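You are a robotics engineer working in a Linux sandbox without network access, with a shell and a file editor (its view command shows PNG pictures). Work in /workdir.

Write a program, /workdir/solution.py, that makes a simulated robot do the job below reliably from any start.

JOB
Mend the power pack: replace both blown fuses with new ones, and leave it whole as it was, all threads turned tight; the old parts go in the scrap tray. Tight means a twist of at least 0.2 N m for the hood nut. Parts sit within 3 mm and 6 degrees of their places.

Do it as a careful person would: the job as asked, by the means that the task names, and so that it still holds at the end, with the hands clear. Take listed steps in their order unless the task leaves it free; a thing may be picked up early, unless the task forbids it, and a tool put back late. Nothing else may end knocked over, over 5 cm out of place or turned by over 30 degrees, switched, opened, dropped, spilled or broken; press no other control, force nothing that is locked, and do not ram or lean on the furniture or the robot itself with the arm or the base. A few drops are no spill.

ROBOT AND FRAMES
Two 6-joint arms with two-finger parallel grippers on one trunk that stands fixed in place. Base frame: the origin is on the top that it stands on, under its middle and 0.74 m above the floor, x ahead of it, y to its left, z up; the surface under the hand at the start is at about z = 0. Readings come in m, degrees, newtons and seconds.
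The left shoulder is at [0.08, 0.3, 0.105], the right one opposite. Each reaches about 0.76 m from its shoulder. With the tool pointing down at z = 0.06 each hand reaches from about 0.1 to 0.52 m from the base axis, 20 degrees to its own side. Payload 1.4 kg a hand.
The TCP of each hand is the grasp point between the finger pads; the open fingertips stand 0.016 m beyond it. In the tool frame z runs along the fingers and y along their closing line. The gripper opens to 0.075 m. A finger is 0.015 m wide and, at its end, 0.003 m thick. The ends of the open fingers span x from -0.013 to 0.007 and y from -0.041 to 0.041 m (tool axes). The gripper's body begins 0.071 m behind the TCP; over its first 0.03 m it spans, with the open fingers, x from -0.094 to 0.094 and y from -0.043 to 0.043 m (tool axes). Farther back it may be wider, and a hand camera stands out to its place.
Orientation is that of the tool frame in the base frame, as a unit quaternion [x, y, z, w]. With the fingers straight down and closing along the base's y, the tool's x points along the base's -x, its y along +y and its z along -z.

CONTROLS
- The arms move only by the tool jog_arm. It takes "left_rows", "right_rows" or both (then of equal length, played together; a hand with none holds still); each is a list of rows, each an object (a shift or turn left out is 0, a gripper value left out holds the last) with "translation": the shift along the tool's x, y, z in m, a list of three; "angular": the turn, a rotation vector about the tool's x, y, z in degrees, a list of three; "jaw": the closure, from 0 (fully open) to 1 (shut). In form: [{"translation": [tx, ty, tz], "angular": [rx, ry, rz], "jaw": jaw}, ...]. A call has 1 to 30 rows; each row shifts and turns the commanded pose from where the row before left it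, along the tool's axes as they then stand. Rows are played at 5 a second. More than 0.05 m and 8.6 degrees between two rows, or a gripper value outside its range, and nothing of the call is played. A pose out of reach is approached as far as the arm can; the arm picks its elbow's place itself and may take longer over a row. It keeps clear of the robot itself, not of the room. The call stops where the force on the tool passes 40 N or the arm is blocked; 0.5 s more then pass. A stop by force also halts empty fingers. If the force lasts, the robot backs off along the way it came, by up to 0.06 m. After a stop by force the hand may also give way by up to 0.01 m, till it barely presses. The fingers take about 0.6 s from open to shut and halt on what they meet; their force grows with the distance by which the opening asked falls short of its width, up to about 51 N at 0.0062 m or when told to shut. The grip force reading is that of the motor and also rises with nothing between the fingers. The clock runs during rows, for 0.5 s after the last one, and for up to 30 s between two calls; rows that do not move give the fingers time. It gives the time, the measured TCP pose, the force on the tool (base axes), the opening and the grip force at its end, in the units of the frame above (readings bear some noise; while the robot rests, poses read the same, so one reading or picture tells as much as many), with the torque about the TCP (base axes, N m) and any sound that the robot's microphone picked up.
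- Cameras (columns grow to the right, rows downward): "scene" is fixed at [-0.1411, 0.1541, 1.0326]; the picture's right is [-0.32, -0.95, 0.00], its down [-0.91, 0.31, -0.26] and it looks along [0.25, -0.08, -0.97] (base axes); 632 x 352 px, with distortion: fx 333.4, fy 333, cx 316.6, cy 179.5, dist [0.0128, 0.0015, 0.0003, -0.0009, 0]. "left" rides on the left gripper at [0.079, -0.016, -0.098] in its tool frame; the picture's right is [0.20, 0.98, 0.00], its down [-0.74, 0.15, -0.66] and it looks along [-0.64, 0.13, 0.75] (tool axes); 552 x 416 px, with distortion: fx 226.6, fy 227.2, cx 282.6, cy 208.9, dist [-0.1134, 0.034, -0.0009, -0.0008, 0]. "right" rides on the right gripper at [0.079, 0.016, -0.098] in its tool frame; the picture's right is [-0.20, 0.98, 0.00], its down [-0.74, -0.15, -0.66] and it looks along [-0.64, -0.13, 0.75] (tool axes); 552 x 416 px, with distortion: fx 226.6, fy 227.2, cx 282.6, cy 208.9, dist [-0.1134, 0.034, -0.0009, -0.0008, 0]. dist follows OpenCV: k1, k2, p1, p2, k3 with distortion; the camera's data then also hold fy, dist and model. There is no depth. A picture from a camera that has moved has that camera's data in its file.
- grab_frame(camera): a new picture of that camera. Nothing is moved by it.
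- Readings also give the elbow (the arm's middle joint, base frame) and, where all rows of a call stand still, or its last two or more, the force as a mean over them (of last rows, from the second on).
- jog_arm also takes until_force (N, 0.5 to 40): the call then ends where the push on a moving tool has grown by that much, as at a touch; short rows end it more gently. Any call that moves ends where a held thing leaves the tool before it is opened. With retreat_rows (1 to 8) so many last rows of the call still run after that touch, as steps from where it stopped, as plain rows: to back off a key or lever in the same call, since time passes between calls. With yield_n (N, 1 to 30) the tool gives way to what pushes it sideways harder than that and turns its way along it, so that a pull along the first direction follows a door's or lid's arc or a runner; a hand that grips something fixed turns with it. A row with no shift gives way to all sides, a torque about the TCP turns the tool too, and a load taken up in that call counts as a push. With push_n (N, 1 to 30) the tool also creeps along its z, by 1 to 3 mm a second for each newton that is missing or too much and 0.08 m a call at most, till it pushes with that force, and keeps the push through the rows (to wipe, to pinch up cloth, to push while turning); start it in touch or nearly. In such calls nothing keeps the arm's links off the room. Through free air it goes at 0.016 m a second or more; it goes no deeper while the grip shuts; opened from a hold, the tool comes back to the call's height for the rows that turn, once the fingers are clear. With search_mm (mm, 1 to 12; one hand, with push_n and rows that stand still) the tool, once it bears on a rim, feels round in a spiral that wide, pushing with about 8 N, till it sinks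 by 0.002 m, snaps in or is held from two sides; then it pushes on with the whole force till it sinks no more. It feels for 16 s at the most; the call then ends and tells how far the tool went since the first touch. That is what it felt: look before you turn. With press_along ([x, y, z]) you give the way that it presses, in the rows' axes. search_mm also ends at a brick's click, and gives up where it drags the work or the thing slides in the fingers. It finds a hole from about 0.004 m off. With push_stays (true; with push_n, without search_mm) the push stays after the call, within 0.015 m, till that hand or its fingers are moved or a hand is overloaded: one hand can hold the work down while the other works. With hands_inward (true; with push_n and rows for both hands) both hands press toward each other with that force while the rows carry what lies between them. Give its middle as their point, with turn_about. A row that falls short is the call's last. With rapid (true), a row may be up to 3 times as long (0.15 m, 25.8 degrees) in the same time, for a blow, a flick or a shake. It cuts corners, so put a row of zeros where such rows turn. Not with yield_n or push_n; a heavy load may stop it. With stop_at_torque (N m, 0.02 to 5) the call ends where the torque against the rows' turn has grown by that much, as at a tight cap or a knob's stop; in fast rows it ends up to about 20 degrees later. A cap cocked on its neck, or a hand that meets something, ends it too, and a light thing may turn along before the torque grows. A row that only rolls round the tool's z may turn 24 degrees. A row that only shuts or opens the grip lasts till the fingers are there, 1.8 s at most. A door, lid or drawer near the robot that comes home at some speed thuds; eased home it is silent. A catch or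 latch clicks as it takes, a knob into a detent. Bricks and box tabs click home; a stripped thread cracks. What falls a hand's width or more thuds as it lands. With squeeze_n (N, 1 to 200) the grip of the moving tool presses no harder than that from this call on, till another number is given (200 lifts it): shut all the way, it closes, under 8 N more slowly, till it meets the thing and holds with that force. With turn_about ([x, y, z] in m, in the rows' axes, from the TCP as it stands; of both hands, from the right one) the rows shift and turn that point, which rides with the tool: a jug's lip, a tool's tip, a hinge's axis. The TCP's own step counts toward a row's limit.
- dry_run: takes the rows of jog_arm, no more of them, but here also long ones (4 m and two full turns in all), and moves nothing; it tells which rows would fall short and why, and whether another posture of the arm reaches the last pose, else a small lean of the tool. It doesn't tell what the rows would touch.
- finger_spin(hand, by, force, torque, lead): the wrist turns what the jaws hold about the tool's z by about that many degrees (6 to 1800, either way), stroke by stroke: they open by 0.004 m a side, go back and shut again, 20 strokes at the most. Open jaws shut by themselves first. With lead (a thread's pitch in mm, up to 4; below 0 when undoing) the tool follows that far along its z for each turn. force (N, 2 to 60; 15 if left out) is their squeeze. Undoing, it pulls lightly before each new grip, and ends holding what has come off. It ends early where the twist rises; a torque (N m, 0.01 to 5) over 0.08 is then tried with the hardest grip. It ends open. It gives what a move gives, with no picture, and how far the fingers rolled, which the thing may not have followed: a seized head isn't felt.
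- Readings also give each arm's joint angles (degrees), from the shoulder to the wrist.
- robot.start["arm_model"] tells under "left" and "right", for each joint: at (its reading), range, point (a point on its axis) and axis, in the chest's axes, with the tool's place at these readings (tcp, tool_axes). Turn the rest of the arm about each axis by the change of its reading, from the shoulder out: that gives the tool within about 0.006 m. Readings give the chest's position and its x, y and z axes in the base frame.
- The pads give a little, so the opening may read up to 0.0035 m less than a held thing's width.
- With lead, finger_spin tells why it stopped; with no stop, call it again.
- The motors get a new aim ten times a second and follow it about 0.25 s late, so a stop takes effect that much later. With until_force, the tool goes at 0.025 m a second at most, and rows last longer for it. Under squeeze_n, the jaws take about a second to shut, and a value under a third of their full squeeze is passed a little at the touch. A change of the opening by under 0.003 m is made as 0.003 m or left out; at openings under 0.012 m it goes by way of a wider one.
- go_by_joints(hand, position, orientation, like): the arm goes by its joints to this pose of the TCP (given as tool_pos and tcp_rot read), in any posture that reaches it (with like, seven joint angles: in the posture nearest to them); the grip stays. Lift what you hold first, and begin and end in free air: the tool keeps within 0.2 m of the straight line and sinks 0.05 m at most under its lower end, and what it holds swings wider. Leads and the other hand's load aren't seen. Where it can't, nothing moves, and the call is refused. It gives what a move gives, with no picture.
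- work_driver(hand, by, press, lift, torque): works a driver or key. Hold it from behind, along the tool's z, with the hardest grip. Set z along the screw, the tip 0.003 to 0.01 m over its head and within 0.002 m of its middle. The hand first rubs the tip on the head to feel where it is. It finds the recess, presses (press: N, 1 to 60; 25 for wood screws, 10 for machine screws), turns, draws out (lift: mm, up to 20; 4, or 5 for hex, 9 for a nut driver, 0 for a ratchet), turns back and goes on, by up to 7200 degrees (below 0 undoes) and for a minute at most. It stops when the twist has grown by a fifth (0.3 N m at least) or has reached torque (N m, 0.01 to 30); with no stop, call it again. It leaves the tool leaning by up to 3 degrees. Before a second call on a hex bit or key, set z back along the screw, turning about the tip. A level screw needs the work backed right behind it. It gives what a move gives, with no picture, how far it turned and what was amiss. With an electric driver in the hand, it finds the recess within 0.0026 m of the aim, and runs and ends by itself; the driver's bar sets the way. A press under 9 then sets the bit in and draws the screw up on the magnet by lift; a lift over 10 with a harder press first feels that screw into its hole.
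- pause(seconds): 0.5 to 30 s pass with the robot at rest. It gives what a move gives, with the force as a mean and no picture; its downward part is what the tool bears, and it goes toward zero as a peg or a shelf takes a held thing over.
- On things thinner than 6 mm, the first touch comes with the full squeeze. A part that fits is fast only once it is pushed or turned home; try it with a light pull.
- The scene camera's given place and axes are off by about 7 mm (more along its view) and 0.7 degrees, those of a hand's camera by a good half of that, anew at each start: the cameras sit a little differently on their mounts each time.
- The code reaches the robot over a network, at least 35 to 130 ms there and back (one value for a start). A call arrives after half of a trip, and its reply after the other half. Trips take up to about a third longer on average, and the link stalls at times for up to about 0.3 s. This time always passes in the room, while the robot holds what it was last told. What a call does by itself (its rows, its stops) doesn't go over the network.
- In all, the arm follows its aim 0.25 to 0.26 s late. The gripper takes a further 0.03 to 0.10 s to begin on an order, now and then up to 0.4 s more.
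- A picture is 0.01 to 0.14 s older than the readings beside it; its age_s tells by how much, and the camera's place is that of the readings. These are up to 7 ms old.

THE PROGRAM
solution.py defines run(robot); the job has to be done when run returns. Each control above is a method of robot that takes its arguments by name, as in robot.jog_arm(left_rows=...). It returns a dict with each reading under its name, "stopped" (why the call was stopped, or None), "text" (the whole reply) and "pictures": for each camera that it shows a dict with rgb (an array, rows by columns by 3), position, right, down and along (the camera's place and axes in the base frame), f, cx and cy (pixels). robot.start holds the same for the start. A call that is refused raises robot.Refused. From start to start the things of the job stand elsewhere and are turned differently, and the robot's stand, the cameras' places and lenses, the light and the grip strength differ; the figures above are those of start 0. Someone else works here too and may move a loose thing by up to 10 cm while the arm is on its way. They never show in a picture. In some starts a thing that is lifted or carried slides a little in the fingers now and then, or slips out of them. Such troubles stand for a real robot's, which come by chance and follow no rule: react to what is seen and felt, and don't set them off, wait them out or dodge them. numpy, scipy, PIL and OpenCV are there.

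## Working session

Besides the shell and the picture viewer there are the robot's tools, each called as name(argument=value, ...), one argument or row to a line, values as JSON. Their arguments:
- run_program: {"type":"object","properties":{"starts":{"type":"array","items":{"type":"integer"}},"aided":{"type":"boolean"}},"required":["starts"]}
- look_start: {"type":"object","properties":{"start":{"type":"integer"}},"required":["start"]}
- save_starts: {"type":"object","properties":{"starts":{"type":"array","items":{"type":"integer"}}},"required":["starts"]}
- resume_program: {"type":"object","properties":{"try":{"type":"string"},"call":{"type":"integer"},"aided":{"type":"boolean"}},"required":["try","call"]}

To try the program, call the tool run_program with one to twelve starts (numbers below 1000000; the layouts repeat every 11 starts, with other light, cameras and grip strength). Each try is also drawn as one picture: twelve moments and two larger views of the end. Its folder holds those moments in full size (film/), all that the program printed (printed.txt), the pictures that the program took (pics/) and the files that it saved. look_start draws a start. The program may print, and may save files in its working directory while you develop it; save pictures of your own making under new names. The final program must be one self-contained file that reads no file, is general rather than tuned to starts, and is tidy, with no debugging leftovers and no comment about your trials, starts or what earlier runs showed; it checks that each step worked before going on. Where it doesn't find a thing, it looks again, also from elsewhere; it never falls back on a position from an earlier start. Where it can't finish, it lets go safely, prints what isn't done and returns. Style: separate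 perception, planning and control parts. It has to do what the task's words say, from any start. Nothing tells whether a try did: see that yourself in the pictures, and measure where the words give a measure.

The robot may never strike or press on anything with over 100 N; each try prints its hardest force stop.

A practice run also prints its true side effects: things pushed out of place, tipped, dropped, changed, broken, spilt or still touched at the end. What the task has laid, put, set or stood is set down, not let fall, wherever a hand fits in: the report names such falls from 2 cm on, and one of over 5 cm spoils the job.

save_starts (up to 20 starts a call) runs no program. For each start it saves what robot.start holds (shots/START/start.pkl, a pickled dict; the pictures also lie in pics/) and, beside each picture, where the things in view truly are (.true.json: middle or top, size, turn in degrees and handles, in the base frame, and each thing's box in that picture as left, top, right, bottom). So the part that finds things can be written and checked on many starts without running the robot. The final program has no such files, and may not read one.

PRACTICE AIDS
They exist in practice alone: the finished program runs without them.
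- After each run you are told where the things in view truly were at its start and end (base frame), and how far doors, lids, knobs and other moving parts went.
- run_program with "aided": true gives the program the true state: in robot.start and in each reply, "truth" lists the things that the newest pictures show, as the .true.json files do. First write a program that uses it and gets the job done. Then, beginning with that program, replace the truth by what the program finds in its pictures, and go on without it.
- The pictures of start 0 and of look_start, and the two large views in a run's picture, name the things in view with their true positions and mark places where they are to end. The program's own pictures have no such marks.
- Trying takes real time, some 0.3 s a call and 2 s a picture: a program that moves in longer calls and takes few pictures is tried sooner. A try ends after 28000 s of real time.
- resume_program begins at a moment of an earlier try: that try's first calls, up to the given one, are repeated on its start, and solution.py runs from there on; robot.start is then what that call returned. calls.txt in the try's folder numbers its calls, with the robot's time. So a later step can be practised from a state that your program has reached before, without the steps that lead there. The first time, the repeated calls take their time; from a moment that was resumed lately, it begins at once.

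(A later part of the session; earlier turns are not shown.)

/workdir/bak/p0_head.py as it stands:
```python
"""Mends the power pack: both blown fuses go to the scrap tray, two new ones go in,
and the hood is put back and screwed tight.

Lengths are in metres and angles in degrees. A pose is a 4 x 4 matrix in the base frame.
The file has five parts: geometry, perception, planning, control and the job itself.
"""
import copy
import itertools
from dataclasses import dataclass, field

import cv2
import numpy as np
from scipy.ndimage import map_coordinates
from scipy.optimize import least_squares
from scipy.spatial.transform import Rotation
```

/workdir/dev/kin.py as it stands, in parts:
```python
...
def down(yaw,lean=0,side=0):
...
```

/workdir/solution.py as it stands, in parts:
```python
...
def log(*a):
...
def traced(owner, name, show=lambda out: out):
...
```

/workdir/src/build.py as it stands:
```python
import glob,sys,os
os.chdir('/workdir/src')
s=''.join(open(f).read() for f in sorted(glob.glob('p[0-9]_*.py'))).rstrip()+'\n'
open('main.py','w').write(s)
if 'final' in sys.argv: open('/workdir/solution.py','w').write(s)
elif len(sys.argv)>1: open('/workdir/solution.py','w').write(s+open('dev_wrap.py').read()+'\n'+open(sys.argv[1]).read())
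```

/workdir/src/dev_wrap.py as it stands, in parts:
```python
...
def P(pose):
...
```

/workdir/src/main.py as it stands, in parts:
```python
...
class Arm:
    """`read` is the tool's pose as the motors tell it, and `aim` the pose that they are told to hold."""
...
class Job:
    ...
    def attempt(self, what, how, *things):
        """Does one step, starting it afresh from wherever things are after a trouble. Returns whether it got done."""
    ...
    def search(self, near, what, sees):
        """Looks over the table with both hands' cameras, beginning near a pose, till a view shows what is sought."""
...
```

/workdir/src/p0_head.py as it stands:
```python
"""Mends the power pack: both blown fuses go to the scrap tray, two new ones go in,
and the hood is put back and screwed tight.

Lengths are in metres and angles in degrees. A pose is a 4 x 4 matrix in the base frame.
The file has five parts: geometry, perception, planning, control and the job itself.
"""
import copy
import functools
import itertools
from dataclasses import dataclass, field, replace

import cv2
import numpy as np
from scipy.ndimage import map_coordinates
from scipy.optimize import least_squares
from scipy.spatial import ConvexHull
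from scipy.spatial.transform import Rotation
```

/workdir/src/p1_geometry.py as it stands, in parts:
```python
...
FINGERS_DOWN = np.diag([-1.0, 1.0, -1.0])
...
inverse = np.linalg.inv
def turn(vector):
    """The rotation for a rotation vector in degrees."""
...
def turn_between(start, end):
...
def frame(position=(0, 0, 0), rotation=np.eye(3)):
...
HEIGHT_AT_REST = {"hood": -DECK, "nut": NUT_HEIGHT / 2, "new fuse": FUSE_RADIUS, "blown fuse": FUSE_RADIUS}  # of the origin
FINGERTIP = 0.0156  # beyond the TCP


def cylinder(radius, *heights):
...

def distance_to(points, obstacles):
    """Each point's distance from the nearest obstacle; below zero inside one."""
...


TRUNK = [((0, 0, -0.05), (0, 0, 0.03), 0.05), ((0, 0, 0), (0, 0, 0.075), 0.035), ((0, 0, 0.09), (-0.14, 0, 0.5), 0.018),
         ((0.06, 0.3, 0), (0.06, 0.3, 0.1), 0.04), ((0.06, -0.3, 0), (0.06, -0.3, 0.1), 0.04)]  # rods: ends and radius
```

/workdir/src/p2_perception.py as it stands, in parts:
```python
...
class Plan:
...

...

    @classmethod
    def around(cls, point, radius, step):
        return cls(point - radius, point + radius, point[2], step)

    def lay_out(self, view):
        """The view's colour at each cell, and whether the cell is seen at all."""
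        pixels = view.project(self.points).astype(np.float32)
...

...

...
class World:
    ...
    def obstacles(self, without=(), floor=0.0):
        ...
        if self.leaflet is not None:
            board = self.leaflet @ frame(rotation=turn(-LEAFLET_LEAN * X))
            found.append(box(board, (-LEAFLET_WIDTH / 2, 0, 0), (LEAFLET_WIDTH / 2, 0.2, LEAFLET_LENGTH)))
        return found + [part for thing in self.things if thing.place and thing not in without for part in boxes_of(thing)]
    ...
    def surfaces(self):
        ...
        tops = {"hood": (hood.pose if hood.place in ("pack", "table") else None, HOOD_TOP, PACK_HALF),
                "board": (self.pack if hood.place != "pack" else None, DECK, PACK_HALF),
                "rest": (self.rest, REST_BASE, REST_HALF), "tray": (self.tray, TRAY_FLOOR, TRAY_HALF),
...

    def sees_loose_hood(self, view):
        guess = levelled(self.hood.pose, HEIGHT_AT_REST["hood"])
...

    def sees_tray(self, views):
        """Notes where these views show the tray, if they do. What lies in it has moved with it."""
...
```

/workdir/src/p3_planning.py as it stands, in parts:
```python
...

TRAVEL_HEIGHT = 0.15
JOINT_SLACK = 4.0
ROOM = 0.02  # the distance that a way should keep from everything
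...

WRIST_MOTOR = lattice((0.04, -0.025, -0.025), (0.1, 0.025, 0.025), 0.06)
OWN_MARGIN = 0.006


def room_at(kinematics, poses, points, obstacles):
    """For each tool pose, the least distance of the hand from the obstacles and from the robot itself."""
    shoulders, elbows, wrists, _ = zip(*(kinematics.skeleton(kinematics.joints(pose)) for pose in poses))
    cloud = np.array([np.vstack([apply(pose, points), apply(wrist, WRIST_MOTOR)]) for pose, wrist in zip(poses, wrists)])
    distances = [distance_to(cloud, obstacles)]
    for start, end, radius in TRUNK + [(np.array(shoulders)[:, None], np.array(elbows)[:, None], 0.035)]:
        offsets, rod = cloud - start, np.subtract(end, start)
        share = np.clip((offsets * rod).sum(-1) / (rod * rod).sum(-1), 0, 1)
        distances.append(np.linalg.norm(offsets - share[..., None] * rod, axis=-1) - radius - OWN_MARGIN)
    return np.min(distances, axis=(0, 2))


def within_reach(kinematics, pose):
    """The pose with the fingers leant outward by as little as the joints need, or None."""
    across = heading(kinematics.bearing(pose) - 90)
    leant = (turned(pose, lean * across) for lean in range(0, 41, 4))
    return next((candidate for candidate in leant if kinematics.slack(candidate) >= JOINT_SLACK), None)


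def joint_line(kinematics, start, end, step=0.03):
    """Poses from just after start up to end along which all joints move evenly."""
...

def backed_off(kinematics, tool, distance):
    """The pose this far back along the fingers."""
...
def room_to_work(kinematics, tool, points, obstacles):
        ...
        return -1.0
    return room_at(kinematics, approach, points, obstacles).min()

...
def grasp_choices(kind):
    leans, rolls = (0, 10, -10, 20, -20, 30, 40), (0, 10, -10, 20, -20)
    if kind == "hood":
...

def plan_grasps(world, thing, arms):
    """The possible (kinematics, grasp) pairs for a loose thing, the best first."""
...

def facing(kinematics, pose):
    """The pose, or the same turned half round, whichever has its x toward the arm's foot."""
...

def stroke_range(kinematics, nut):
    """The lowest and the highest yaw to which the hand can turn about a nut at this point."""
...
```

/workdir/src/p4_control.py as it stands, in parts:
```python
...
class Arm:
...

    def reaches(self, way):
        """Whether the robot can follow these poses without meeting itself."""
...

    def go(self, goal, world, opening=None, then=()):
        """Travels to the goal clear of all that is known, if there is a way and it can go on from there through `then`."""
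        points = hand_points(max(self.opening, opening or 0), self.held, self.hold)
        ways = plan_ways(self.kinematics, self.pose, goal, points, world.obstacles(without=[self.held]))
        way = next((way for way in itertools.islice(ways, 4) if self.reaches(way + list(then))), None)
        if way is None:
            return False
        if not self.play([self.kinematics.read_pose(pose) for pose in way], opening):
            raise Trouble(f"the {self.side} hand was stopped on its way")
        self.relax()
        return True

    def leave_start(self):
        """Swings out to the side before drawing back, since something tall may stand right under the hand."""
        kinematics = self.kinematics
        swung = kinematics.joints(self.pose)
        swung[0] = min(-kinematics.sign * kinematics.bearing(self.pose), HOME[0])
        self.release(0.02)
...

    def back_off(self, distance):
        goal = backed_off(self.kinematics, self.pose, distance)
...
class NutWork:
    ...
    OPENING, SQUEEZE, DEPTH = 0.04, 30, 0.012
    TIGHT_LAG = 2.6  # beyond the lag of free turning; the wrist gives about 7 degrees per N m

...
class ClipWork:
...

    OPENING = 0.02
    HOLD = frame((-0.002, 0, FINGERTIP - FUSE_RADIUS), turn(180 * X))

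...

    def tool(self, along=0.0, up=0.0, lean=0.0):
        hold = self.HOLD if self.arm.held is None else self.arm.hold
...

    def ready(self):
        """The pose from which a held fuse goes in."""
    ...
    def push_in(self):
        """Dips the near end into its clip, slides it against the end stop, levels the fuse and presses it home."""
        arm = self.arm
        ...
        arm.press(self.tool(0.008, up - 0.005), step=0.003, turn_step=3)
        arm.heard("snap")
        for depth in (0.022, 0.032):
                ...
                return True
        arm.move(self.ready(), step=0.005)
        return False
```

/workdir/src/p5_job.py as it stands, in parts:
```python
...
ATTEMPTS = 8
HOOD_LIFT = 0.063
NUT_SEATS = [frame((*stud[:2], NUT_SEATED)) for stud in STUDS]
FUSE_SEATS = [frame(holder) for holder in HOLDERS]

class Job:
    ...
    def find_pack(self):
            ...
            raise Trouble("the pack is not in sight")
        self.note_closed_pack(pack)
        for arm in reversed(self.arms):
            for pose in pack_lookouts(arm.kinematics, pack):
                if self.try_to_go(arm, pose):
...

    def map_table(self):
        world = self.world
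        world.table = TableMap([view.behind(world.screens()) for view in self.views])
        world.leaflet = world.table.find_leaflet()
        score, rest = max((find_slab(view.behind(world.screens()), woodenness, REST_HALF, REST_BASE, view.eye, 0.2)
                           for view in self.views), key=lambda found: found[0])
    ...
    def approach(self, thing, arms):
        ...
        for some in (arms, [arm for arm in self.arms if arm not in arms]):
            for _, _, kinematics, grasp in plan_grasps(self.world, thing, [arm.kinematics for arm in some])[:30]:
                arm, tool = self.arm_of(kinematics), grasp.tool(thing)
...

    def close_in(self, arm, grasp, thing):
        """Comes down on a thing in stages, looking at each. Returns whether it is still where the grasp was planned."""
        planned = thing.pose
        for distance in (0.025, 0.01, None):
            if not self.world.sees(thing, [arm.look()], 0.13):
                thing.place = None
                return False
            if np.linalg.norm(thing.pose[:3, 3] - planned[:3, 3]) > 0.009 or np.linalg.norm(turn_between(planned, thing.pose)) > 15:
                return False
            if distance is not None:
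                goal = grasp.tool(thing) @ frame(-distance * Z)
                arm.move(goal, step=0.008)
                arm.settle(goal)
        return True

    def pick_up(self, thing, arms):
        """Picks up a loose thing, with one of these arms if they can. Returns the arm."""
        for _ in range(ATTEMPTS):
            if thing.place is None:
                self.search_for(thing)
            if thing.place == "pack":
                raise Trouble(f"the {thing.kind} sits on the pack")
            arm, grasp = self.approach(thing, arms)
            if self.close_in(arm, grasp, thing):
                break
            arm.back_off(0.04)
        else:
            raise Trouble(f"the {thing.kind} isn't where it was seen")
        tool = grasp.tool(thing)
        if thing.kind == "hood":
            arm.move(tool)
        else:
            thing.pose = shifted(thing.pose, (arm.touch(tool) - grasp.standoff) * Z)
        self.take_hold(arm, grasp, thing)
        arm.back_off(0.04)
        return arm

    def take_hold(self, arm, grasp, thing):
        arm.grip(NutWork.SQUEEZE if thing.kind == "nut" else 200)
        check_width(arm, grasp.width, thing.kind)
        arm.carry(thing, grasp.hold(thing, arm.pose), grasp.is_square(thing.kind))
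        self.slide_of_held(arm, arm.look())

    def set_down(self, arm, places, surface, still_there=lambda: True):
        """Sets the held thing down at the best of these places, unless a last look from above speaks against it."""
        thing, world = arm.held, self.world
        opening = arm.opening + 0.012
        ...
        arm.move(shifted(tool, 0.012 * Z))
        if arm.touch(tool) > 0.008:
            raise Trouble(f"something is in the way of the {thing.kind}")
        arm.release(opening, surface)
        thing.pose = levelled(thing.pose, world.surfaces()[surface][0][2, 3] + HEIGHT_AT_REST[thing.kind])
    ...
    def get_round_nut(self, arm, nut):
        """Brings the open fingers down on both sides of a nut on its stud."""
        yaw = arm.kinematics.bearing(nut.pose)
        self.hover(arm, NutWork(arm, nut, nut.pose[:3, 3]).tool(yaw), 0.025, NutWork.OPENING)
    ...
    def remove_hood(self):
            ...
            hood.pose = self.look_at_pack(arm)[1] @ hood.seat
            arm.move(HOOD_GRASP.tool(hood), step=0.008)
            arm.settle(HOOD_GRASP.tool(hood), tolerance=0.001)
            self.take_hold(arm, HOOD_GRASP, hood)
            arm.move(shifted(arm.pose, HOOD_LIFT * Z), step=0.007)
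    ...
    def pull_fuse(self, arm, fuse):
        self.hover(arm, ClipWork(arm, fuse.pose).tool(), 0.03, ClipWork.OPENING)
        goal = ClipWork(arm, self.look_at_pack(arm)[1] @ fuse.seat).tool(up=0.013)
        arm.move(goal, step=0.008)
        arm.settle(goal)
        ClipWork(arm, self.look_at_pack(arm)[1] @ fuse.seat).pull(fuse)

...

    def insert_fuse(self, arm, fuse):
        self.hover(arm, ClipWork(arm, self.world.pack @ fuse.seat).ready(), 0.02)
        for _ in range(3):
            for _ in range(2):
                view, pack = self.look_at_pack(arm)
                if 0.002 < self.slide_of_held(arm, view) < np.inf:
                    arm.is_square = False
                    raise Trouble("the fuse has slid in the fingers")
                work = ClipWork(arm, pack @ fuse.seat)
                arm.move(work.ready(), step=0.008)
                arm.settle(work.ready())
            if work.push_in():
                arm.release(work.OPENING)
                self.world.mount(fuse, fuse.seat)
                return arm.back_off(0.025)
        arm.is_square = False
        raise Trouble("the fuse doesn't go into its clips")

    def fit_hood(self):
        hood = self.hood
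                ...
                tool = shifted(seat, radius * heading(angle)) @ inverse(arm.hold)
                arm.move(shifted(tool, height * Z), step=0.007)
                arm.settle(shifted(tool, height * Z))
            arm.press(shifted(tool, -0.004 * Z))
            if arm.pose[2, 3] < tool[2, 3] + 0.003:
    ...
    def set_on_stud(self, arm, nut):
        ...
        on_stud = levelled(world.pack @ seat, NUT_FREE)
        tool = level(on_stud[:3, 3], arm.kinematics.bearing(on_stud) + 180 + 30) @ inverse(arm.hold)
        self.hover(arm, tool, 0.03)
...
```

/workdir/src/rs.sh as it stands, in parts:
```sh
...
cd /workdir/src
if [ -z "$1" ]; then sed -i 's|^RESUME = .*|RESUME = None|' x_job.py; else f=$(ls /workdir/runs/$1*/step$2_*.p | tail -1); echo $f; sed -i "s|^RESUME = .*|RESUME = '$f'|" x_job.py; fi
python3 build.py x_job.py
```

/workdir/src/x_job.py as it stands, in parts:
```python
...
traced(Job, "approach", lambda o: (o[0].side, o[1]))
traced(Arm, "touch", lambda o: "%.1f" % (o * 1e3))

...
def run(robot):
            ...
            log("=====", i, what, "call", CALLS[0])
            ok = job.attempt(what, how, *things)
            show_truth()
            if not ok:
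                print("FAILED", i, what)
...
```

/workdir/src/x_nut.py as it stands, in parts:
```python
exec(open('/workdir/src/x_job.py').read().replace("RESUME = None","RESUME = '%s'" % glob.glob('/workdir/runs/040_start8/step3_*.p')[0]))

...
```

```bash
cd /workdir && rm -rf bak && cp -r src bak && cd src && python3 - <<'EOF'
import re
def sub(f, a, b, n=1):
    s=open(f).read(); assert s.count(a)==n, (f, a, s.count(a)); open(f,'w').write(s.replace(a,b))
def between(f, a, b, new):
    s=open(f).read(); i=s.index(a); j=s.index(b,i); open(f,'w').write(s[:i]+new+s[j:])

# ---- geometry
between('p1_geometry.py','def distance_to(','TRUNK =','''def distances_to(points, obstacles):
    """For each obstacle, each point's distance from it; below zero inside it."""
    beyond = np.array([np.abs(apply(to_box, points)) - half for to_box, half in obstacles])
    return np.linalg.norm(np.maximum(beyond, 0), axis=-1) + np.minimum(beyond.max(-1), 0)


def distance_to(points, obstacles):
    return distances_to(points, obstacles).min(0)


def distance_to_rod(points, start, end, radius):
    offsets, rod = points - start, np.subtract(end, start)
    share = np.clip((offsets * rod).sum(-1) / (rod * rod).sum(-1), 0, 1)
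    return np.linalg.norm(offsets - share[..., None] * rod, axis=-1) - radius


''')

# ---- planning
between('p3_planning.py','WRIST_MOTOR =','def within_reach','''WRIST_MOTOR = lattice((0.04, -0.025, -0.025), (0.1, 0.025, 0.025), 0.06)
UPPER_ARM_RADIUS, TRUNK_MARGIN = 0.048, 0.006


def rooms_at(kinematics, poses, points, obstacles):
    """For each tool pose, the hand's distance from each obstacle and from each part of the robot itself."""
    def hand(joints):
        shoulders, elbows, wrists, tools = zip(*map(kinematics.skeleton, joints))
        cloud = np.array([np.vstack([apply(tool, points), apply(wrist, WRIST_MOTOR)]) for tool, wrist in zip(tools, wrists)])
        return cloud, np.array(shoulders)[:, None], np.array(elbows)[:, None]

    true = np.array([kinematics.joints(pose) for pose in poses])
    cloud = hand(true)[0]
    rooms = [*distances_to(cloud, obstacles), *(distance_to_rod(cloud, *rod) - TRUNK_MARGIN for rod in TRUNK)]
    # The robot guards itself by its readings. Those are known exactly, so a third of the room will do.
    cloud, shoulders, elbows = hand(true - kinematics.offsets)
    rooms += [3 * distance_to_rod(cloud, *rod) for rod in (*TRUNK, (shoulders, elbows, UPPER_ARM_RADIUS))]
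    return np.min(rooms, axis=2).T


''')
between('p3_planning.py','def joint_line','def backed_off','''def joint_line(kinematics, first, last, step=0.03):
    """Poses from just after one set of joint angles up to another, along which all joints move evenly."""
    count = 1 + int(np.abs(last - first).max() / 10)
    while True:
        poses = [kinematics.forward(q) for q in np.linspace(first, last, count + 1)]
        longest = max(max(np.linalg.norm(b[:3, 3] - a[:3, 3]) / step, np.linalg.norm(turn_between(a, b)) / 7.7)
                      for a, b in zip(poses, poses[1:]))
        if longest <= 1:
            return poses[1:]
        count = int(count * longest) + 1


class WayFinder:
    """Finds ways for a hand that keep `room` from each obstacle, or as much as it has at the start or the goal."""

    JOINT_WEIGHTS = np.array([2, 2, 2, 1, 1, 0.7])
    chance = np.random.default_rng(0)

    def __init__(self, kinematics, start, goal, points, obstacles, room):
        self.kinematics, self.start, self.goal = kinematics, start, goal
        self.rooms = functools.partial(rooms_at, kinematics, points=points, obstacles=obstacles)
        self.needed = np.minimum(room, self.rooms([start, goal]).min(0) - 0.002)
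        self.step = 0.01 + room

    def ways(self):
        """The plain ways first, then detours."""
        yield from (way for way in self.plain_ways() if self.free_part(way) == len(way))
        while way := self.detour():
            yield way

    def line(self, first, last):
        return joint_line(self.kinematics, first, last, self.step)

    def free_part(self, poses):
        """How many of these poses have room before the first that hasn't."""
        for first in range(0, len(poses), 8):
            tight = (self.rooms(poses[first:first + 8]) < self.needed).any(1)
            if tight.any():
                return first + tight.argmax()
        return len(poses)

    def plain_ways(self):
        """Ways up, across and down."""
        kinematics, start, goal = self.kinematics, self.start, self.goal
        lowest = min(start[2, 3], goal[2, 3])
        for height in [lowest] + [height for height in TRAVEL_HEIGHTS if height > lowest + 0.005]:
            first, last = (pose if pose[2, 3] >= height else within_reach(kinematics, shifted(pose, (height - pose[2, 3]) * Z))
                           for pose in (start, goal))
            if first is not None and last is not None:
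                yield ((straight_line(start, first, self.step) if first is not start else [])
                       + self.line(kinematics.joints(first), kinematics.joints(last))
                       + (straight_line(last, goal, self.step) if last is not goal else []))

    def random_posture(self):
        kinematics, ends = self.kinematics, (self.start, self.goal)
        bearings = sorted(map(kinematics.bearing, ends))
        radius = max(0.26, *(apart(end, frame(kinematics.base)) for end in ends))
        height = min(TRAVEL_HEIGHTS[0], *(end[2, 3] for end in ends))
        while True:
            place = self.chance.uniform((0.13, bearings[0] - 15, height), (radius, bearings[1] + 15, 0.19))
            pose = within_reach(kinematics, pointing_down(kinematics.polar(*place), place[1] + self.chance.uniform(-110, 110)))
            if pose is not None:
                return kinematics.joints(pose)

    def grow(self, tree, target):
        """Extends a tree, a list of chains of postures from its root, toward a posture as far as there is room."""
        tips = np.array([chain[-1] for chain in tree])
        chain = tree[np.linalg.norm((tips - target) * self.JOINT_WEIGHTS, axis=1).argmin()]
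        poses = self.line(chain[-1], target)
        postures = np.linspace(chain[-1], target, len(poses) + 1)[1:1 + self.free_part(poses)]
        tree += [chain + [posture] for posture in postures[::-2]]
        return chain + list(postures[-1:])

    def detour(self):
        """Grows a tree from either end till the two meet, then cuts the corners. None if they don't meet."""
        trees = [[[self.kinematics.joints(end)]] for end in (self.start, self.goal)]
        for leading in [0, 1] * 60:
            chains = {leading: self.grow(trees[leading], self.random_posture())}
            chains[1 - leading] = self.grow(trees[1 - leading], chains[leading][-1])
            if np.allclose(chains[0][-1], chains[1][-1]):
                corners, way = chains[0] + chains[1][-2::-1], []
                while len(corners) > 1:
                    lines = ((index, self.line(corners[0], corners[index])) for index in range(len(corners) - 1, 0, -1))
                    index, line = next((index, line) for index, line in lines if index == 1 or self.free_part(line) == len(line))
                    corners, way = corners[index:], way + line
                return way
        return None


''')
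sub('p3_planning.py','TRAVEL_HEIGHT = 0.15\n','TRAVEL_HEIGHTS = (0.11, 0.15, 0.177)\n')
sub('p3_planning.py','return room_at(kinematics, approach, points, obstacles).min()','return rooms_at(kinematics, approach, points, obstacles).min()')
sub('p3_planning.py','leans, rolls = (0, 10, -10, 20, -20, 30, 40)','leans, rolls = (0, 10, -10, 20, -20, 30, -30, 40)')
between('p3_planning.py','def plan_grasps','def facing','''def is_screened(thing, tool, obstacles):
    """Whether an obstacle hides a thing from the camera of a hand that comes down to this pose."""
    sight = np.linspace(thing.pose[:3, 3], apply(tool, CAMERA - 0.03 * Z), 16)
    return distance_to(sight[2:], obstacles).min() < 0.004


def plan_grasps(world, thing, arms):
    """The possible (kinematics, grasp) pairs for a loose thing, the best first."""
    obstacles = world.obstacles(without=[thing], floor=thing.pose[2, 3] - HEIGHT_AT_REST[thing.kind])
    choices = grasp_choices(thing.kind)
    hands = {opening: hand_points(opening) for opening in {grasp.opening for grasp in choices}}
    ranked = []
    for kinematics, grasp in itertools.product(arms, choices):
        tool = grasp.tool(thing)
        room = room_to_work(kinematics, tool, hands[grasp.opening], obstacles)
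        if room > 0:
            q = kinematics.joints(tool)
            askew = 0 if thing.kind == "nut" else abs((grasp.yaw + 45) % 90 - 45)
            cost = (60 * max(0.0, 1 - room / 0.012) + 20 * (not grasp.is_square(thing.kind))
                    + 40 * (thing.kind != "hood" and is_screened(thing, tool, obstacles))
                    + 5e3 * max(0.0, 0.007 - grasp.gap) + 0.3 * abs(grasp.lean) + 0.7 * abs(grasp.roll) + 0.6 * askew
                    + 0.05 * abs(q[5]) + 2 * max(0.0, q[2] - 146) + 80 * max(0.0, apart(tool, frame(kinematics.base)) - 0.28))
            ranked.append((cost, kinematics, grasp))
    return [entry[1:] for entry in sorted(ranked, key=lambda entry: entry[0])]


''')
sub('p3_planning.py','def stroke_range(','''def yaw_over_stud(kinematics, pack, stud):
    """A yaw of the hand askew to the pack, at which its camera sees the hood's slots past the fingers."""
    bearing = kinematics.bearing(stud)
    return bearing + wrapped(yaw_of(pack) + 45 - bearing, 90)


def stroke_range(''')
sub('p1_geometry.py','FINGERTIP = 0.0156  # beyond the TCP\n','FINGERTIP = 0.0156  # beyond the TCP\nCAMERA = np.array([0.079, 0, -0.098])  # about where it is in the tool frame\n')

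# ---- perception
sub('p2_perception.py','''            board = self.leaflet @ frame(rotation=turn(-LEAFLET_LEAN * X))
            found.append(box(board, (-LEAFLET_WIDTH / 2, 0, 0), (LEAFLET_WIDTH / 2, 0.2, LEAFLET_LENGTH)))''',
'''            board, half = self.leaflet @ frame(rotation=turn(-LEAFLET_LEAN * X)), LEAFLET_WIDTH / 2 + 0.012
            found.append(box(board, (-half, -0.008, 0), (half, 0.2, LEAFLET_LENGTH)))''')
sub('p2_perception.py','else None, DECK, PACK_HALF),','else None, DECK, BOARD_HALF - 0.003),')
between('p2_perception.py','    def sees_loose_hood','    def sees_tray','''    def hides(self, view, thing):
        """Whether something tall stands between the camera and where a thing is thought to be."""
        view = view.behind(self.screens(thing.pose[2, 3] - HEIGHT_AT_REST[thing.kind]))
        return thing.kind != "hood" and view.sees(view.project(corners_of(boxes_of(thing)[0]))).mean() < 0.7

    def sees_loose_hood(self, view):
        """Notes whether the hood lies on the table, has fallen back into its seat or is askew on top of something."""
        hood, on_table = self.hood, HEIGHT_AT_REST["hood"]
        heights = (hood.pose[2, 3],) if hood.place else (on_table, on_table / 2, 0.0)
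        sought = (find_hood(view, levelled(hood.pose, height), *reach) for reach in ((0.03, 8), (0.16, 46)) for height in heights)
        pose = next((pose for pose in sought if pose is not None), None)
        if pose is None:
            return False
        if tilt_of(pose) < 5 and pose[2, 3] < on_table + 0.01:
            hood.pose, hood.place = levelled(pose, on_table), "table"
        elif tilt_of(pose) < 3 and apart(pose, self.pack) < 0.012 and abs(pose[2, 3]) < 0.007:
            self.mount(hood, hood.seat)
        else:
            hood.pose, hood.place = pose, "askew"
        return True

''')

# ---- control
between('p4_control.py','    def reaches(self, way)','    def back_off','''    def reach_along(self, way):
        """How many of these poses the robot can follow without meeting itself."""
        picked = range(len(way) - 1, -1, -(len(way) // MOST_ROWS + 1))[::-1]
        rows = self.rows([self.kinematics.read_pose(way[index]) for index in picked])
        short = re.search(r"fall short: rows? (\\d+)", self.robot.dry_run(**{f"{self.side}_rows": rows})["text"])
        return len(way) if short is None else picked[int(short.group(1)) - 1]

    def go(self, goal, world, room, opening=None, then=()):
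        """Travels to the goal with this much room, if there is a way and it can go on from there through `then`."""
        points = hand_points(max(self.opening, opening or 0), self.held, self.hold)
        finder = WayFinder(self.kinematics, self.pose, goal, points, [TABLE] + world.obstacles(without=[self.held]), room)
        for way in itertools.islice(finder.ways(), 6):
            reach = self.reach_along(way + list(then))
            if reach == len(way) + len(then):
                if not self.play([self.kinematics.read_pose(pose) for pose in way], opening):
                    raise Trouble(f"the {self.side} hand was stopped on its way")
                self.relax()
                return True
            if reach >= len(way):
                break
        return False

    def leave_start(self):
        """Swings out to the side before drawing back, since something tall may stand right under the hand."""
        kinematics = self.kinematics
        joints, bearing = kinematics.joints(self.pose), min(-kinematics.sign * kinematics.bearing(self.pose), HOME[0])
        self.release(0.02)
        self.play(joint_line(kinematics, joints, np.array([bearing, *joints[1:]])))
        self.move(station(kinematics, bearing, *HOME[1:]), step=0.02)

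''')
sub('p0_head.py','import itertools\n','import itertools\nimport re\n')
sub('p1_geometry.py','TRUNK = [','TABLE = block(frame(), (1, 1), -0.1, 0)\nTRUNK = [')
sub('p4_control.py','TIGHT_LAG = 2.6 ','TIGHT_LAG = 2.9 ')
between('p4_control.py','    def ready(self)','        arm.heard("snap")','''    def ready(self, along=DIP):
        """The pose from which a held fuse goes in."""
        return self.tool(along, 0.014, self.LEAN)

    def find_end_stop(self):
        """Dips the near end onto its clip and slides it against the end stop. Returns the height at which it rides."""
        arm, along = self.arm, self.DIP
        for again in (False, True, True):
            if again:
                arm.move(self.ready((inverse(self.seat) @ arm.held.pose)[0, 3]), step=0.005)
                arm.settle(self.ready(along))
            arm.press(self.tool(along, 0.003, self.LEAN), step=0.003)
            up = self.rise()
            arm.press(self.tool(along, up, self.LEAN))
            arm.press(self.tool(0.009, up - 0.001, self.LEAN), step=0.003)
            reached = (inverse(self.seat) @ arm.held.pose)[0, 3]
            if reached > 0.0052:  # it has passed over the stop
                along -= 0.002
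            elif reached + self.rise() < 0.0075:  # it has caught in front of the clip
                along += 0.002
            else:
                break
        return up

    def push_in(self):
        """Lays the fuse on its clips against the end stop and presses it home. Returns whether it went in."""
        arm = self.arm
        arm.press(self.tool(0.008, self.find_end_stop() - 0.005), step=0.003, turn_step=3)
''')
sub('p4_control.py','    OPENING = 0.02\n','    OPENING, DIP, LEAN = 0.02, -0.0012, 9\n')
sub('p4_control.py','''    def tool(self, along=0.0''','''    @classmethod
    def suits(cls, hold):
        """Whether the fingers fit between the clips with the fuse held like this."""
        return abs(hold[0, 3] - cls.HOLD[0, 3]) < 0.0023

    def tool(self, along=0.0''')
EOF
grep -n "fall short" -r ../runs/04[0-2]*/log.txt | head -3; python3 - <<'EOF'
import pickle
D=pickle.load(open('/workdir/runs/043_start9/dry.p','rb'))
import collections,re
print(collections.Counter(re.sub(r'[\d.]+(, [\d.]+)*','N',d[2])[:200] for d in D).most_common(6))
print([d[2][:150] for d in D if re.search(r'short: row [01]\b',d[2])][:2])
EOF
```

```text
../runs/040_start0/log.txt:282:   dry: right hand would fall short: row 11, 12 (row 11: the arm would meet the robot's body; short by 0.008 m and 2.0
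../runs/040_start0/log.txt:283:   dry: right hand would fall short: row 10, 11 (row 10: the arm would meet the robot's body; short by 0.007 m and 2.0
../runs/040_start0/log.txt:284:   dry: right hand would fall short: row 12, 13 (row 12: the arm would meet the robot's body; short by 0.007 m and 1.0
[("left hand would fall short: row N (row N: the arm would meet the robot's body; short by N m and N degrees; another posture of the arm reaches the last pose)", 290), ('every row is in reach', 286), ("left hand would fall short: row N (row N: the arm would meet the robot's body; short by N m and N degrees; no clear posture reaches the last pose from here)", 93), ("right hand would fall short: row N (row N: the arm would meet the robot's body; short by N m and N degrees; another posture of the arm reaches the last pose)", 61), ("left hand would fall short: row N (row N: the arm would meet the robot's body; short by N m and N degrees; no clear posture reaches the last pose from here; it does with the tool turned by [-N, -N] de", 32), ("left hand would fall short: row N (row N: the arm would meet the robot's body; short by N m and N degrees; no clear posture reaches the last pose from here; it does with the tool turned by [-N] degree", 32)]
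[]
```

```bash
cd /workdir/src && cat > /workdir/tmp/ed.py <<'EOF'
def sub(f, a, b, n=1):
    f='/workdir/src/'+f; s=open(f).read(); assert s.count(a)==n, (f, a, s.count(a)); open(f,'w').write(s.replace(a,b))
def between(f, a, b, new):
    f='/workdir/src/'+f; s=open(f).read(); assert s.count(a)==1, (f,a,s.count(a)); i=s.index(a); j=s.index(b,i); open(f,'w').write(s[:i]+new+s[j:])
P1,P2,P3,P4,P5='p1_geometry.py','p2_perception.py','p3_planning.py','p4_control.py','p5_job.py'
EOF
PYTHONPATH=/workdir/tmp python3 - <<'EOF'
from ed import *
sub(P4,'r"fall short: rows? (\\d+)"','r"fall short\\D*(\\d+)"')
between(P4,'    def go(self','    def leave_start','''    def go(self, goal, world, opening=None, then=()):
        """Travels to the goal clear of all that is known, if there is a way and it can go on from there through `then`."""
        points = hand_points(max(self.opening, opening or 0), self.held, self.hold)
        obstacles = [TABLE] + world.obstacles(without=[self.held])
        for room in (ROOM, ROOM / 2, ROOM / 5):
            for way in itertools.islice(WayFinder(self.kinematics, self.pose, goal, points, obstacles, room).ways(), 5):
                reach = self.reach_along(way + list(then))
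                if reach == len(way) + len(then):
                    if not self.play([self.kinematics.read_pose(pose) for pose in way], opening):
                        raise Trouble(f"the {self.side} hand was stopped on its way")
                    self.relax()
                    return True
                if reach >= len(way):
                    return False
        return False

''')
sub(P5,'for _, _, kinematics, grasp in plan_grasps','for kinematics, grasp in plan_grasps')
sub(P5,'''        self.note_closed_pack(pack)
        for arm in reversed''','''        self.note_closed_pack(pack)
        self.note_table([view for _, _, view in shots])
        for arm in reversed''')
sub(P5,'''    def map_table(self):
        world = self.world
        world.table = TableMap([view.behind(world.screens()) for view in self.views])
        world.leaflet = world.table.find_leaflet()
''','''    def note_table(self, views):
        world = self.world
        world.leaflet = None
        world.table = TableMap([view.behind(world.screens()) for view in views])
        world.leaflet = world.table.find_leaflet()

    def map_table(self):
        world = self.world
        self.note_table(self.views)
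''')
between(P5,'    def close_in(','    def take_hold','''    def close_in(self, arm, grasp, thing):
        """Comes down on a thing in stages, looking at each. Returns whether it is still where the grasp was planned."""
        planned = thing.pose
        for distance in (0.025, 0.01, None):
            view = arm.look()
            if not self.world.sees(thing, [view], 0.13) and not self.world.hides(view, thing):
                thing.place = None
                return False
            if np.linalg.norm(thing.pose[:3, 3] - planned[:3, 3]) > 0.009 or np.linalg.norm(turn_between(planned, thing.pose)) > 15:
                return False
            if distance is not None:
                arm.reach(grasp.tool(thing) @ frame(-distance * Z))
        return True

    def touch_down(self, arm, grasp, thing):
        """Feels for the surface under a thing. If that is higher or lower than thought, so is the thing on its line of sight."""
        sight = apply(arm.pose, arm.mount[:3, 3]) - thing.pose[:3, 3]
        for _ in range(3):
            rise = arm.touch(grasp.tool(thing)) - grasp.standoff
            if rise > OBSTRUCTED:
                raise Trouble(f"a finger came down on the {thing.kind}")
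            thing.pose = shifted(thing.pose, sight * rise / sight[2])
            if abs(rise) < 0.002:
                return
            arm.reach(shifted(grasp.tool(thing), (0.006 + grasp.standoff) * Z))
        arm.touch(grasp.tool(thing))

    def pick_up(self, thing, arms):
        """Picks up a loose thing, with one of these arms if they can. Returns the arm."""
        for _ in range(ATTEMPTS):
            if thing.place is None:
                self.search_for(thing)
            if thing.place == "pack":
                raise Trouble(f"the {thing.kind} sits on the pack")
            arm, grasp = self.approach(thing, arms)
            if self.close_in(arm, grasp, thing):
                break
            arm.back_off(0.04)
        else:
            raise Trouble(f"the {thing.kind} isn't where it was seen")
        if thing.kind == "hood":
            arm.move(grasp.tool(thing))
        else:
            self.touch_down(arm, grasp, thing)
        self.take_hold(arm, grasp, thing)
        arm.back_off(0.04)
        return arm

''')
sub(P5,'''        self.slide_of_held(arm, arm.look())

    def set_down''','''        self.slide_of_held(arm, arm.look())
        if thing.kind == "new fuse":
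            arm.is_square &= ClipWork.suits(arm.hold)

    def set_down''')
sub(P5,'''        if arm.touch(tool) > 0.008:
            raise Trouble(f"something is in the way of the {thing.kind}")
''','''        if arm.touch(tool) > OBSTRUCTED:
            raise Trouble(f"something is in the way of the {thing.kind}")
        arm.press(shifted(arm.pose, 0.002 * Z))  # so that the fingers don't drag the surface along as they open
''')
sub(P5,'HOOD_LIFT = 0.063\n','HOOD_LIFT = 0.063\nOBSTRUCTED = 0.0092  # a touch this far above a surface is not the surface\n')
sub(P5,'yaw = arm.kinematics.bearing(nut.pose)','yaw = yaw_over_stud(arm.kinematics, self.world.pack, nut.pose)')
sub(P5,'arm.kinematics.bearing(on_stud) + 180 + 30)','yaw_over_stud(arm.kinematics, world.pack, on_stud) + 180)')
sub(P4,'''    def reach_along(''','''    def reach(self, goal, tolerance=0.0007):
        """Goes a short way, slowly and exactly."""
        self.move(goal, step=0.008)
        self.settle(goal, tolerance)

    def reach_along(''')
sub(P4,'reach_along','follows',2)
sub(P4,'reach = self.follows','followed = self.follows')
sub(P4,'if reach == len','if followed == len')
sub(P4,'if reach >= len','if followed >= len')
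sub(P5,'''            arm.move(HOOD_GRASP.tool(hood), step=0.008)
            arm.settle(HOOD_GRASP.tool(hood), tolerance=0.001)
''','''            arm.reach(HOOD_GRASP.tool(hood), tolerance=0.001)
''')
sub(P5,'''        goal = ClipWork(arm, self.look_at_pack(arm)[1] @ fuse.seat).tool(up=0.013)
        arm.move(goal, step=0.008)
        arm.settle(goal)
''','''        arm.reach(ClipWork(arm, self.look_at_pack(arm)[1] @ fuse.seat).tool(up=0.013))
''')
sub(P5,'''                arm.move(work.ready(), step=0.008)
                arm.settle(work.ready())
''','''                arm.reach(work.ready())
''')
sub(P5,'''                arm.move(shifted(tool, height * Z), step=0.007)
                arm.settle(shifted(tool, height * Z))
''','''                arm.reach(shifted(tool, height * Z))
''')
between(P5,'    def insert_fuse','    def fit_hood','''    def insert_fuse(self, arm, fuse):
        self.hover(arm, ClipWork(arm, self.world.pack @ fuse.seat).ready(), 0.02)
        for _ in range(2):
            view, pack = self.look_at_pack(arm)
            if 0.002 < self.slide_of_held(arm, view) < np.inf:
                arm.is_square = False
                raise Trouble("the fuse has slid in the fingers")
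            work = ClipWork(arm, pack @ fuse.seat)
            arm.reach(work.ready())
        arm.is_square = False  # a push that fails twists it in the fingers
        work.push_in()
        arm.release(work.OPENING)
        self.world.mount(fuse, fuse.seat)
        arm.back_off(0.025)

''')
sub(P4,'''presses it home. Returns whether it went in."""''','''presses it home."""''')
sub(P4,'''                return True
        arm.move(self.ready(), step=0.005)
        return False''','''                return
        arm.move(self.ready(), step=0.005)
        raise Trouble("the fuse doesn't go into its clips")''')
EOF
python3 build.py; cd ../tmp; cat > t54.py <<'EOF'
from t29 import *
def test(name,arm,w,g,room=0.02):
    pts=hand_points(arm.opening,arm.held,arm.hold);obs=[TABLE]+w.obstacles(without=[arm.held])
    for room in (0.02,0.01,0.004):
        t=time.time();F=WayFinder(arm.kinematics,arm.pose,g,pts,obs,room);way=next(F.ways(),None)
        if way: break
        print(name,room,'none %.1fs'%(time.time()-t))
    if way:
        R=F.rooms(way);print(name,room,'%.1fs'%(time.time()-t),len(way),'room',(R.min()*1e3).round(1),R.min(0).argmin(),R.shape)
        for p in way[::max(1,len(way)//7)]: print('    ',P(p))
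for run,look,goal in (('040_start4','189',((0.2244,-0.4789,0.1151),0)),('040_start1','190',((0.2076,-0.4519,0.1127),-30))):
    job=state(run+'/step5*');w=job.world;arm=job.arms[1]
    v=load(glob.glob('/workdir/runs/%s/%s_*.pkl'%(run,look))[0]);arm.read=v.d['read'];arm.opening=0.0136;arm.carry(job.hood,v.d['hold'])
    test(run,arm,w,frame(goal[0],turn(goal[1]*Z)@turn(-12*Y)@FINGERS_DOWN))
job=state('040_start9/step9*') if glob.glob('/workdir/runs/040_start9/step9*') else state('040_start9/step8*')
w=job.world;arm=job.arms[0]
v=load(sorted(glob.glob('/workdir/runs/040_start9/*take_hold.pkl'))[-1]);print(v.name,P(v.tool))
arm.read=arm.kinematics.read_pose(backed_off(arm.kinematics,v.tool,0.04));arm.opening=0.009
f=min(job.new,key=lambda f:apart(f.pose,v.tool));arm.carry(f,v.d['hold'])
test('s9',arm,w,shifted(ClipWork(arm,w.pack@FUSE_SEATS[0]).ready(),0.02*Z))
test('s9 home',arm,w,station(arm.kinematics,*HOME))
EOF
python3 t54.py
```

```text
040_start4 0.02 none 2.1s
040_start4 0.01 2.2s 30 room 5.8 5 (30, 34)
     (148.4 -76.4 175.0 | yaw -93.8 tilt 11.2)
     (197.8 -132.0 178.4 | yaw -101.0 tilt 11.0)
     (225.3 -195.3 180.0 | yaw -108.3 tilt 11.0)
     (230.9 -259.0 179.9 | yaw -115.7 tilt 11.2)
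     (217.0 -316.4 178.0 | yaw -123.2 tilt 11.5)
     (187.7 -362.4 174.3 | yaw -130.9 tilt 12.0)
     (216.5 -402.0 153.5 | yaw -152.4 tilt 10.1)
     (226.2 -461.9 123.9 | yaw -174.4 tilt 11.3)
040_start1 0.02 none 2.3s
040_start1 0.01 1.8s 33 room 5.6 5 (33, 34)
     (154.6 -74.5 171.2 | yaw -97.0 tilt 11.5)
     (193.9 -124.3 175.2 | yaw -128.1 tilt 12.3)
     (216.4 -174.5 177.7 | yaw -159.3 tilt 13.1)
     (226.0 -221.6 178.7 | yaw 169.7 tilt 13.9)
     (226.4 -264.7 178.3 | yaw 138.9 tilt 14.6)
     (219.5 -303.9 176.5 | yaw 108.3 tilt 15.4)
     (211.4 -341.4 168.3 | yaw 92.3 tilt 15.6)
     (211.9 -391.3 142.0 | yaw 120.6 tilt 13.8)
     (207.6 -451.9 112.7 | yaw 150.0 tilt 12.0)
326_l_take_hold (-40.7 99.3 19.6 | yaw 30.6 tilt 0.1)
s9 0.02 0.4s 25 room 11.8 28 (25, 37)
     (-29.9 114.6 65.0 | yaw 24.2 tilt 0.1)
     (1.7 156.9 69.8 | yaw 4.8 tilt 0.0)
     (23.8 164.1 73.7 | yaw 13.6 tilt 0.0)
     (41.9 157.0 82.1 | yaw 36.5 tilt 0.0)
     (60.4 150.4 90.1 | yaw 59.4 tilt 0.0)
     (80.3 143.9 97.6 | yaw 82.3 tilt 0.0)
     (95.7 114.0 105.5 | yaw 95.2 tilt 1.3)
     (90.2 34.6 106.5 | yaw 88.2 tilt 5.3)
     (106.8 -28.3 105.3 | yaw 91.0 tilt 9.1)
s9 home 0.02 none 1.5s
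s9 home 0.01 0.9s 39 room 18.4 28 (39, 37)
     (-38.3 103.8 76.1 | yaw 23.6 tilt 1.6)
     (-19.8 133.8 148.5 | yaw -11.5 tilt 9.1)
     (20.4 147.7 180.6 | yaw -17.0 tilt 12.7)
     (81.2 141.0 178.7 | yaw 20.6 tilt 10.4)
     (140.2 156.1 176.1 | yaw 58.4 tilt 8.1)
     (191.4 190.6 172.7 | yaw 96.3 tilt 5.9)
     (230.2 241.8 168.6 | yaw 134.2 tilt 3.6)
     (251.4 307.3 163.6 | yaw 172.2 tilt 1.4)
```

```bash
cd /workdir/src && PYTHONPATH=/workdir/tmp python3 - <<'EOF'
from ed import *
sub(P3,'min(0) - 0.002)','min(0) - 0.001)')
sub('x_job.py','traced(Arm, "touch"','''_detour = WayFinder.detour


def detour(self):
    t = time.process_time()
    way = _detour(self)
    log("   detour room %.0f" % (self.step * 1e3 - 10), way and len(way), "%.1fs" % (time.process_time() - t))
    return way


WayFinder.detour = detour
_press = Arm.press


def press(self, goal, *a, **k):
    import sys
    out = _press(self, goal, *a, **k)
    f = sys._getframe(1)
    if f.f_code.co_name in ("find_end_stop", "push_in"):
        w = f.f_locals["self"]
        log("   clip along %.1f lateral %.1f rise %.1f" % (*(inverse(w.seat) @ self.held.pose)[:2, 3] * 1e3, w.rise() * 1e3))
    return out


Arm.press = press
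traced(Arm, "touch"''')
sub('x_job.py','''            ok = job.attempt(what, how, *things)
''','''            ok = job.attempt(what, how, *things)
            log("   time", robot.last.get("t"))
''')
EOF
./rs.sh; python3 -c "import ast;ast.parse(open('/workdir/solution.py').read())"; python3 -m pyflakes main.py 2>&1 | head
```

```text
python3.13: No module named pyflakes
```

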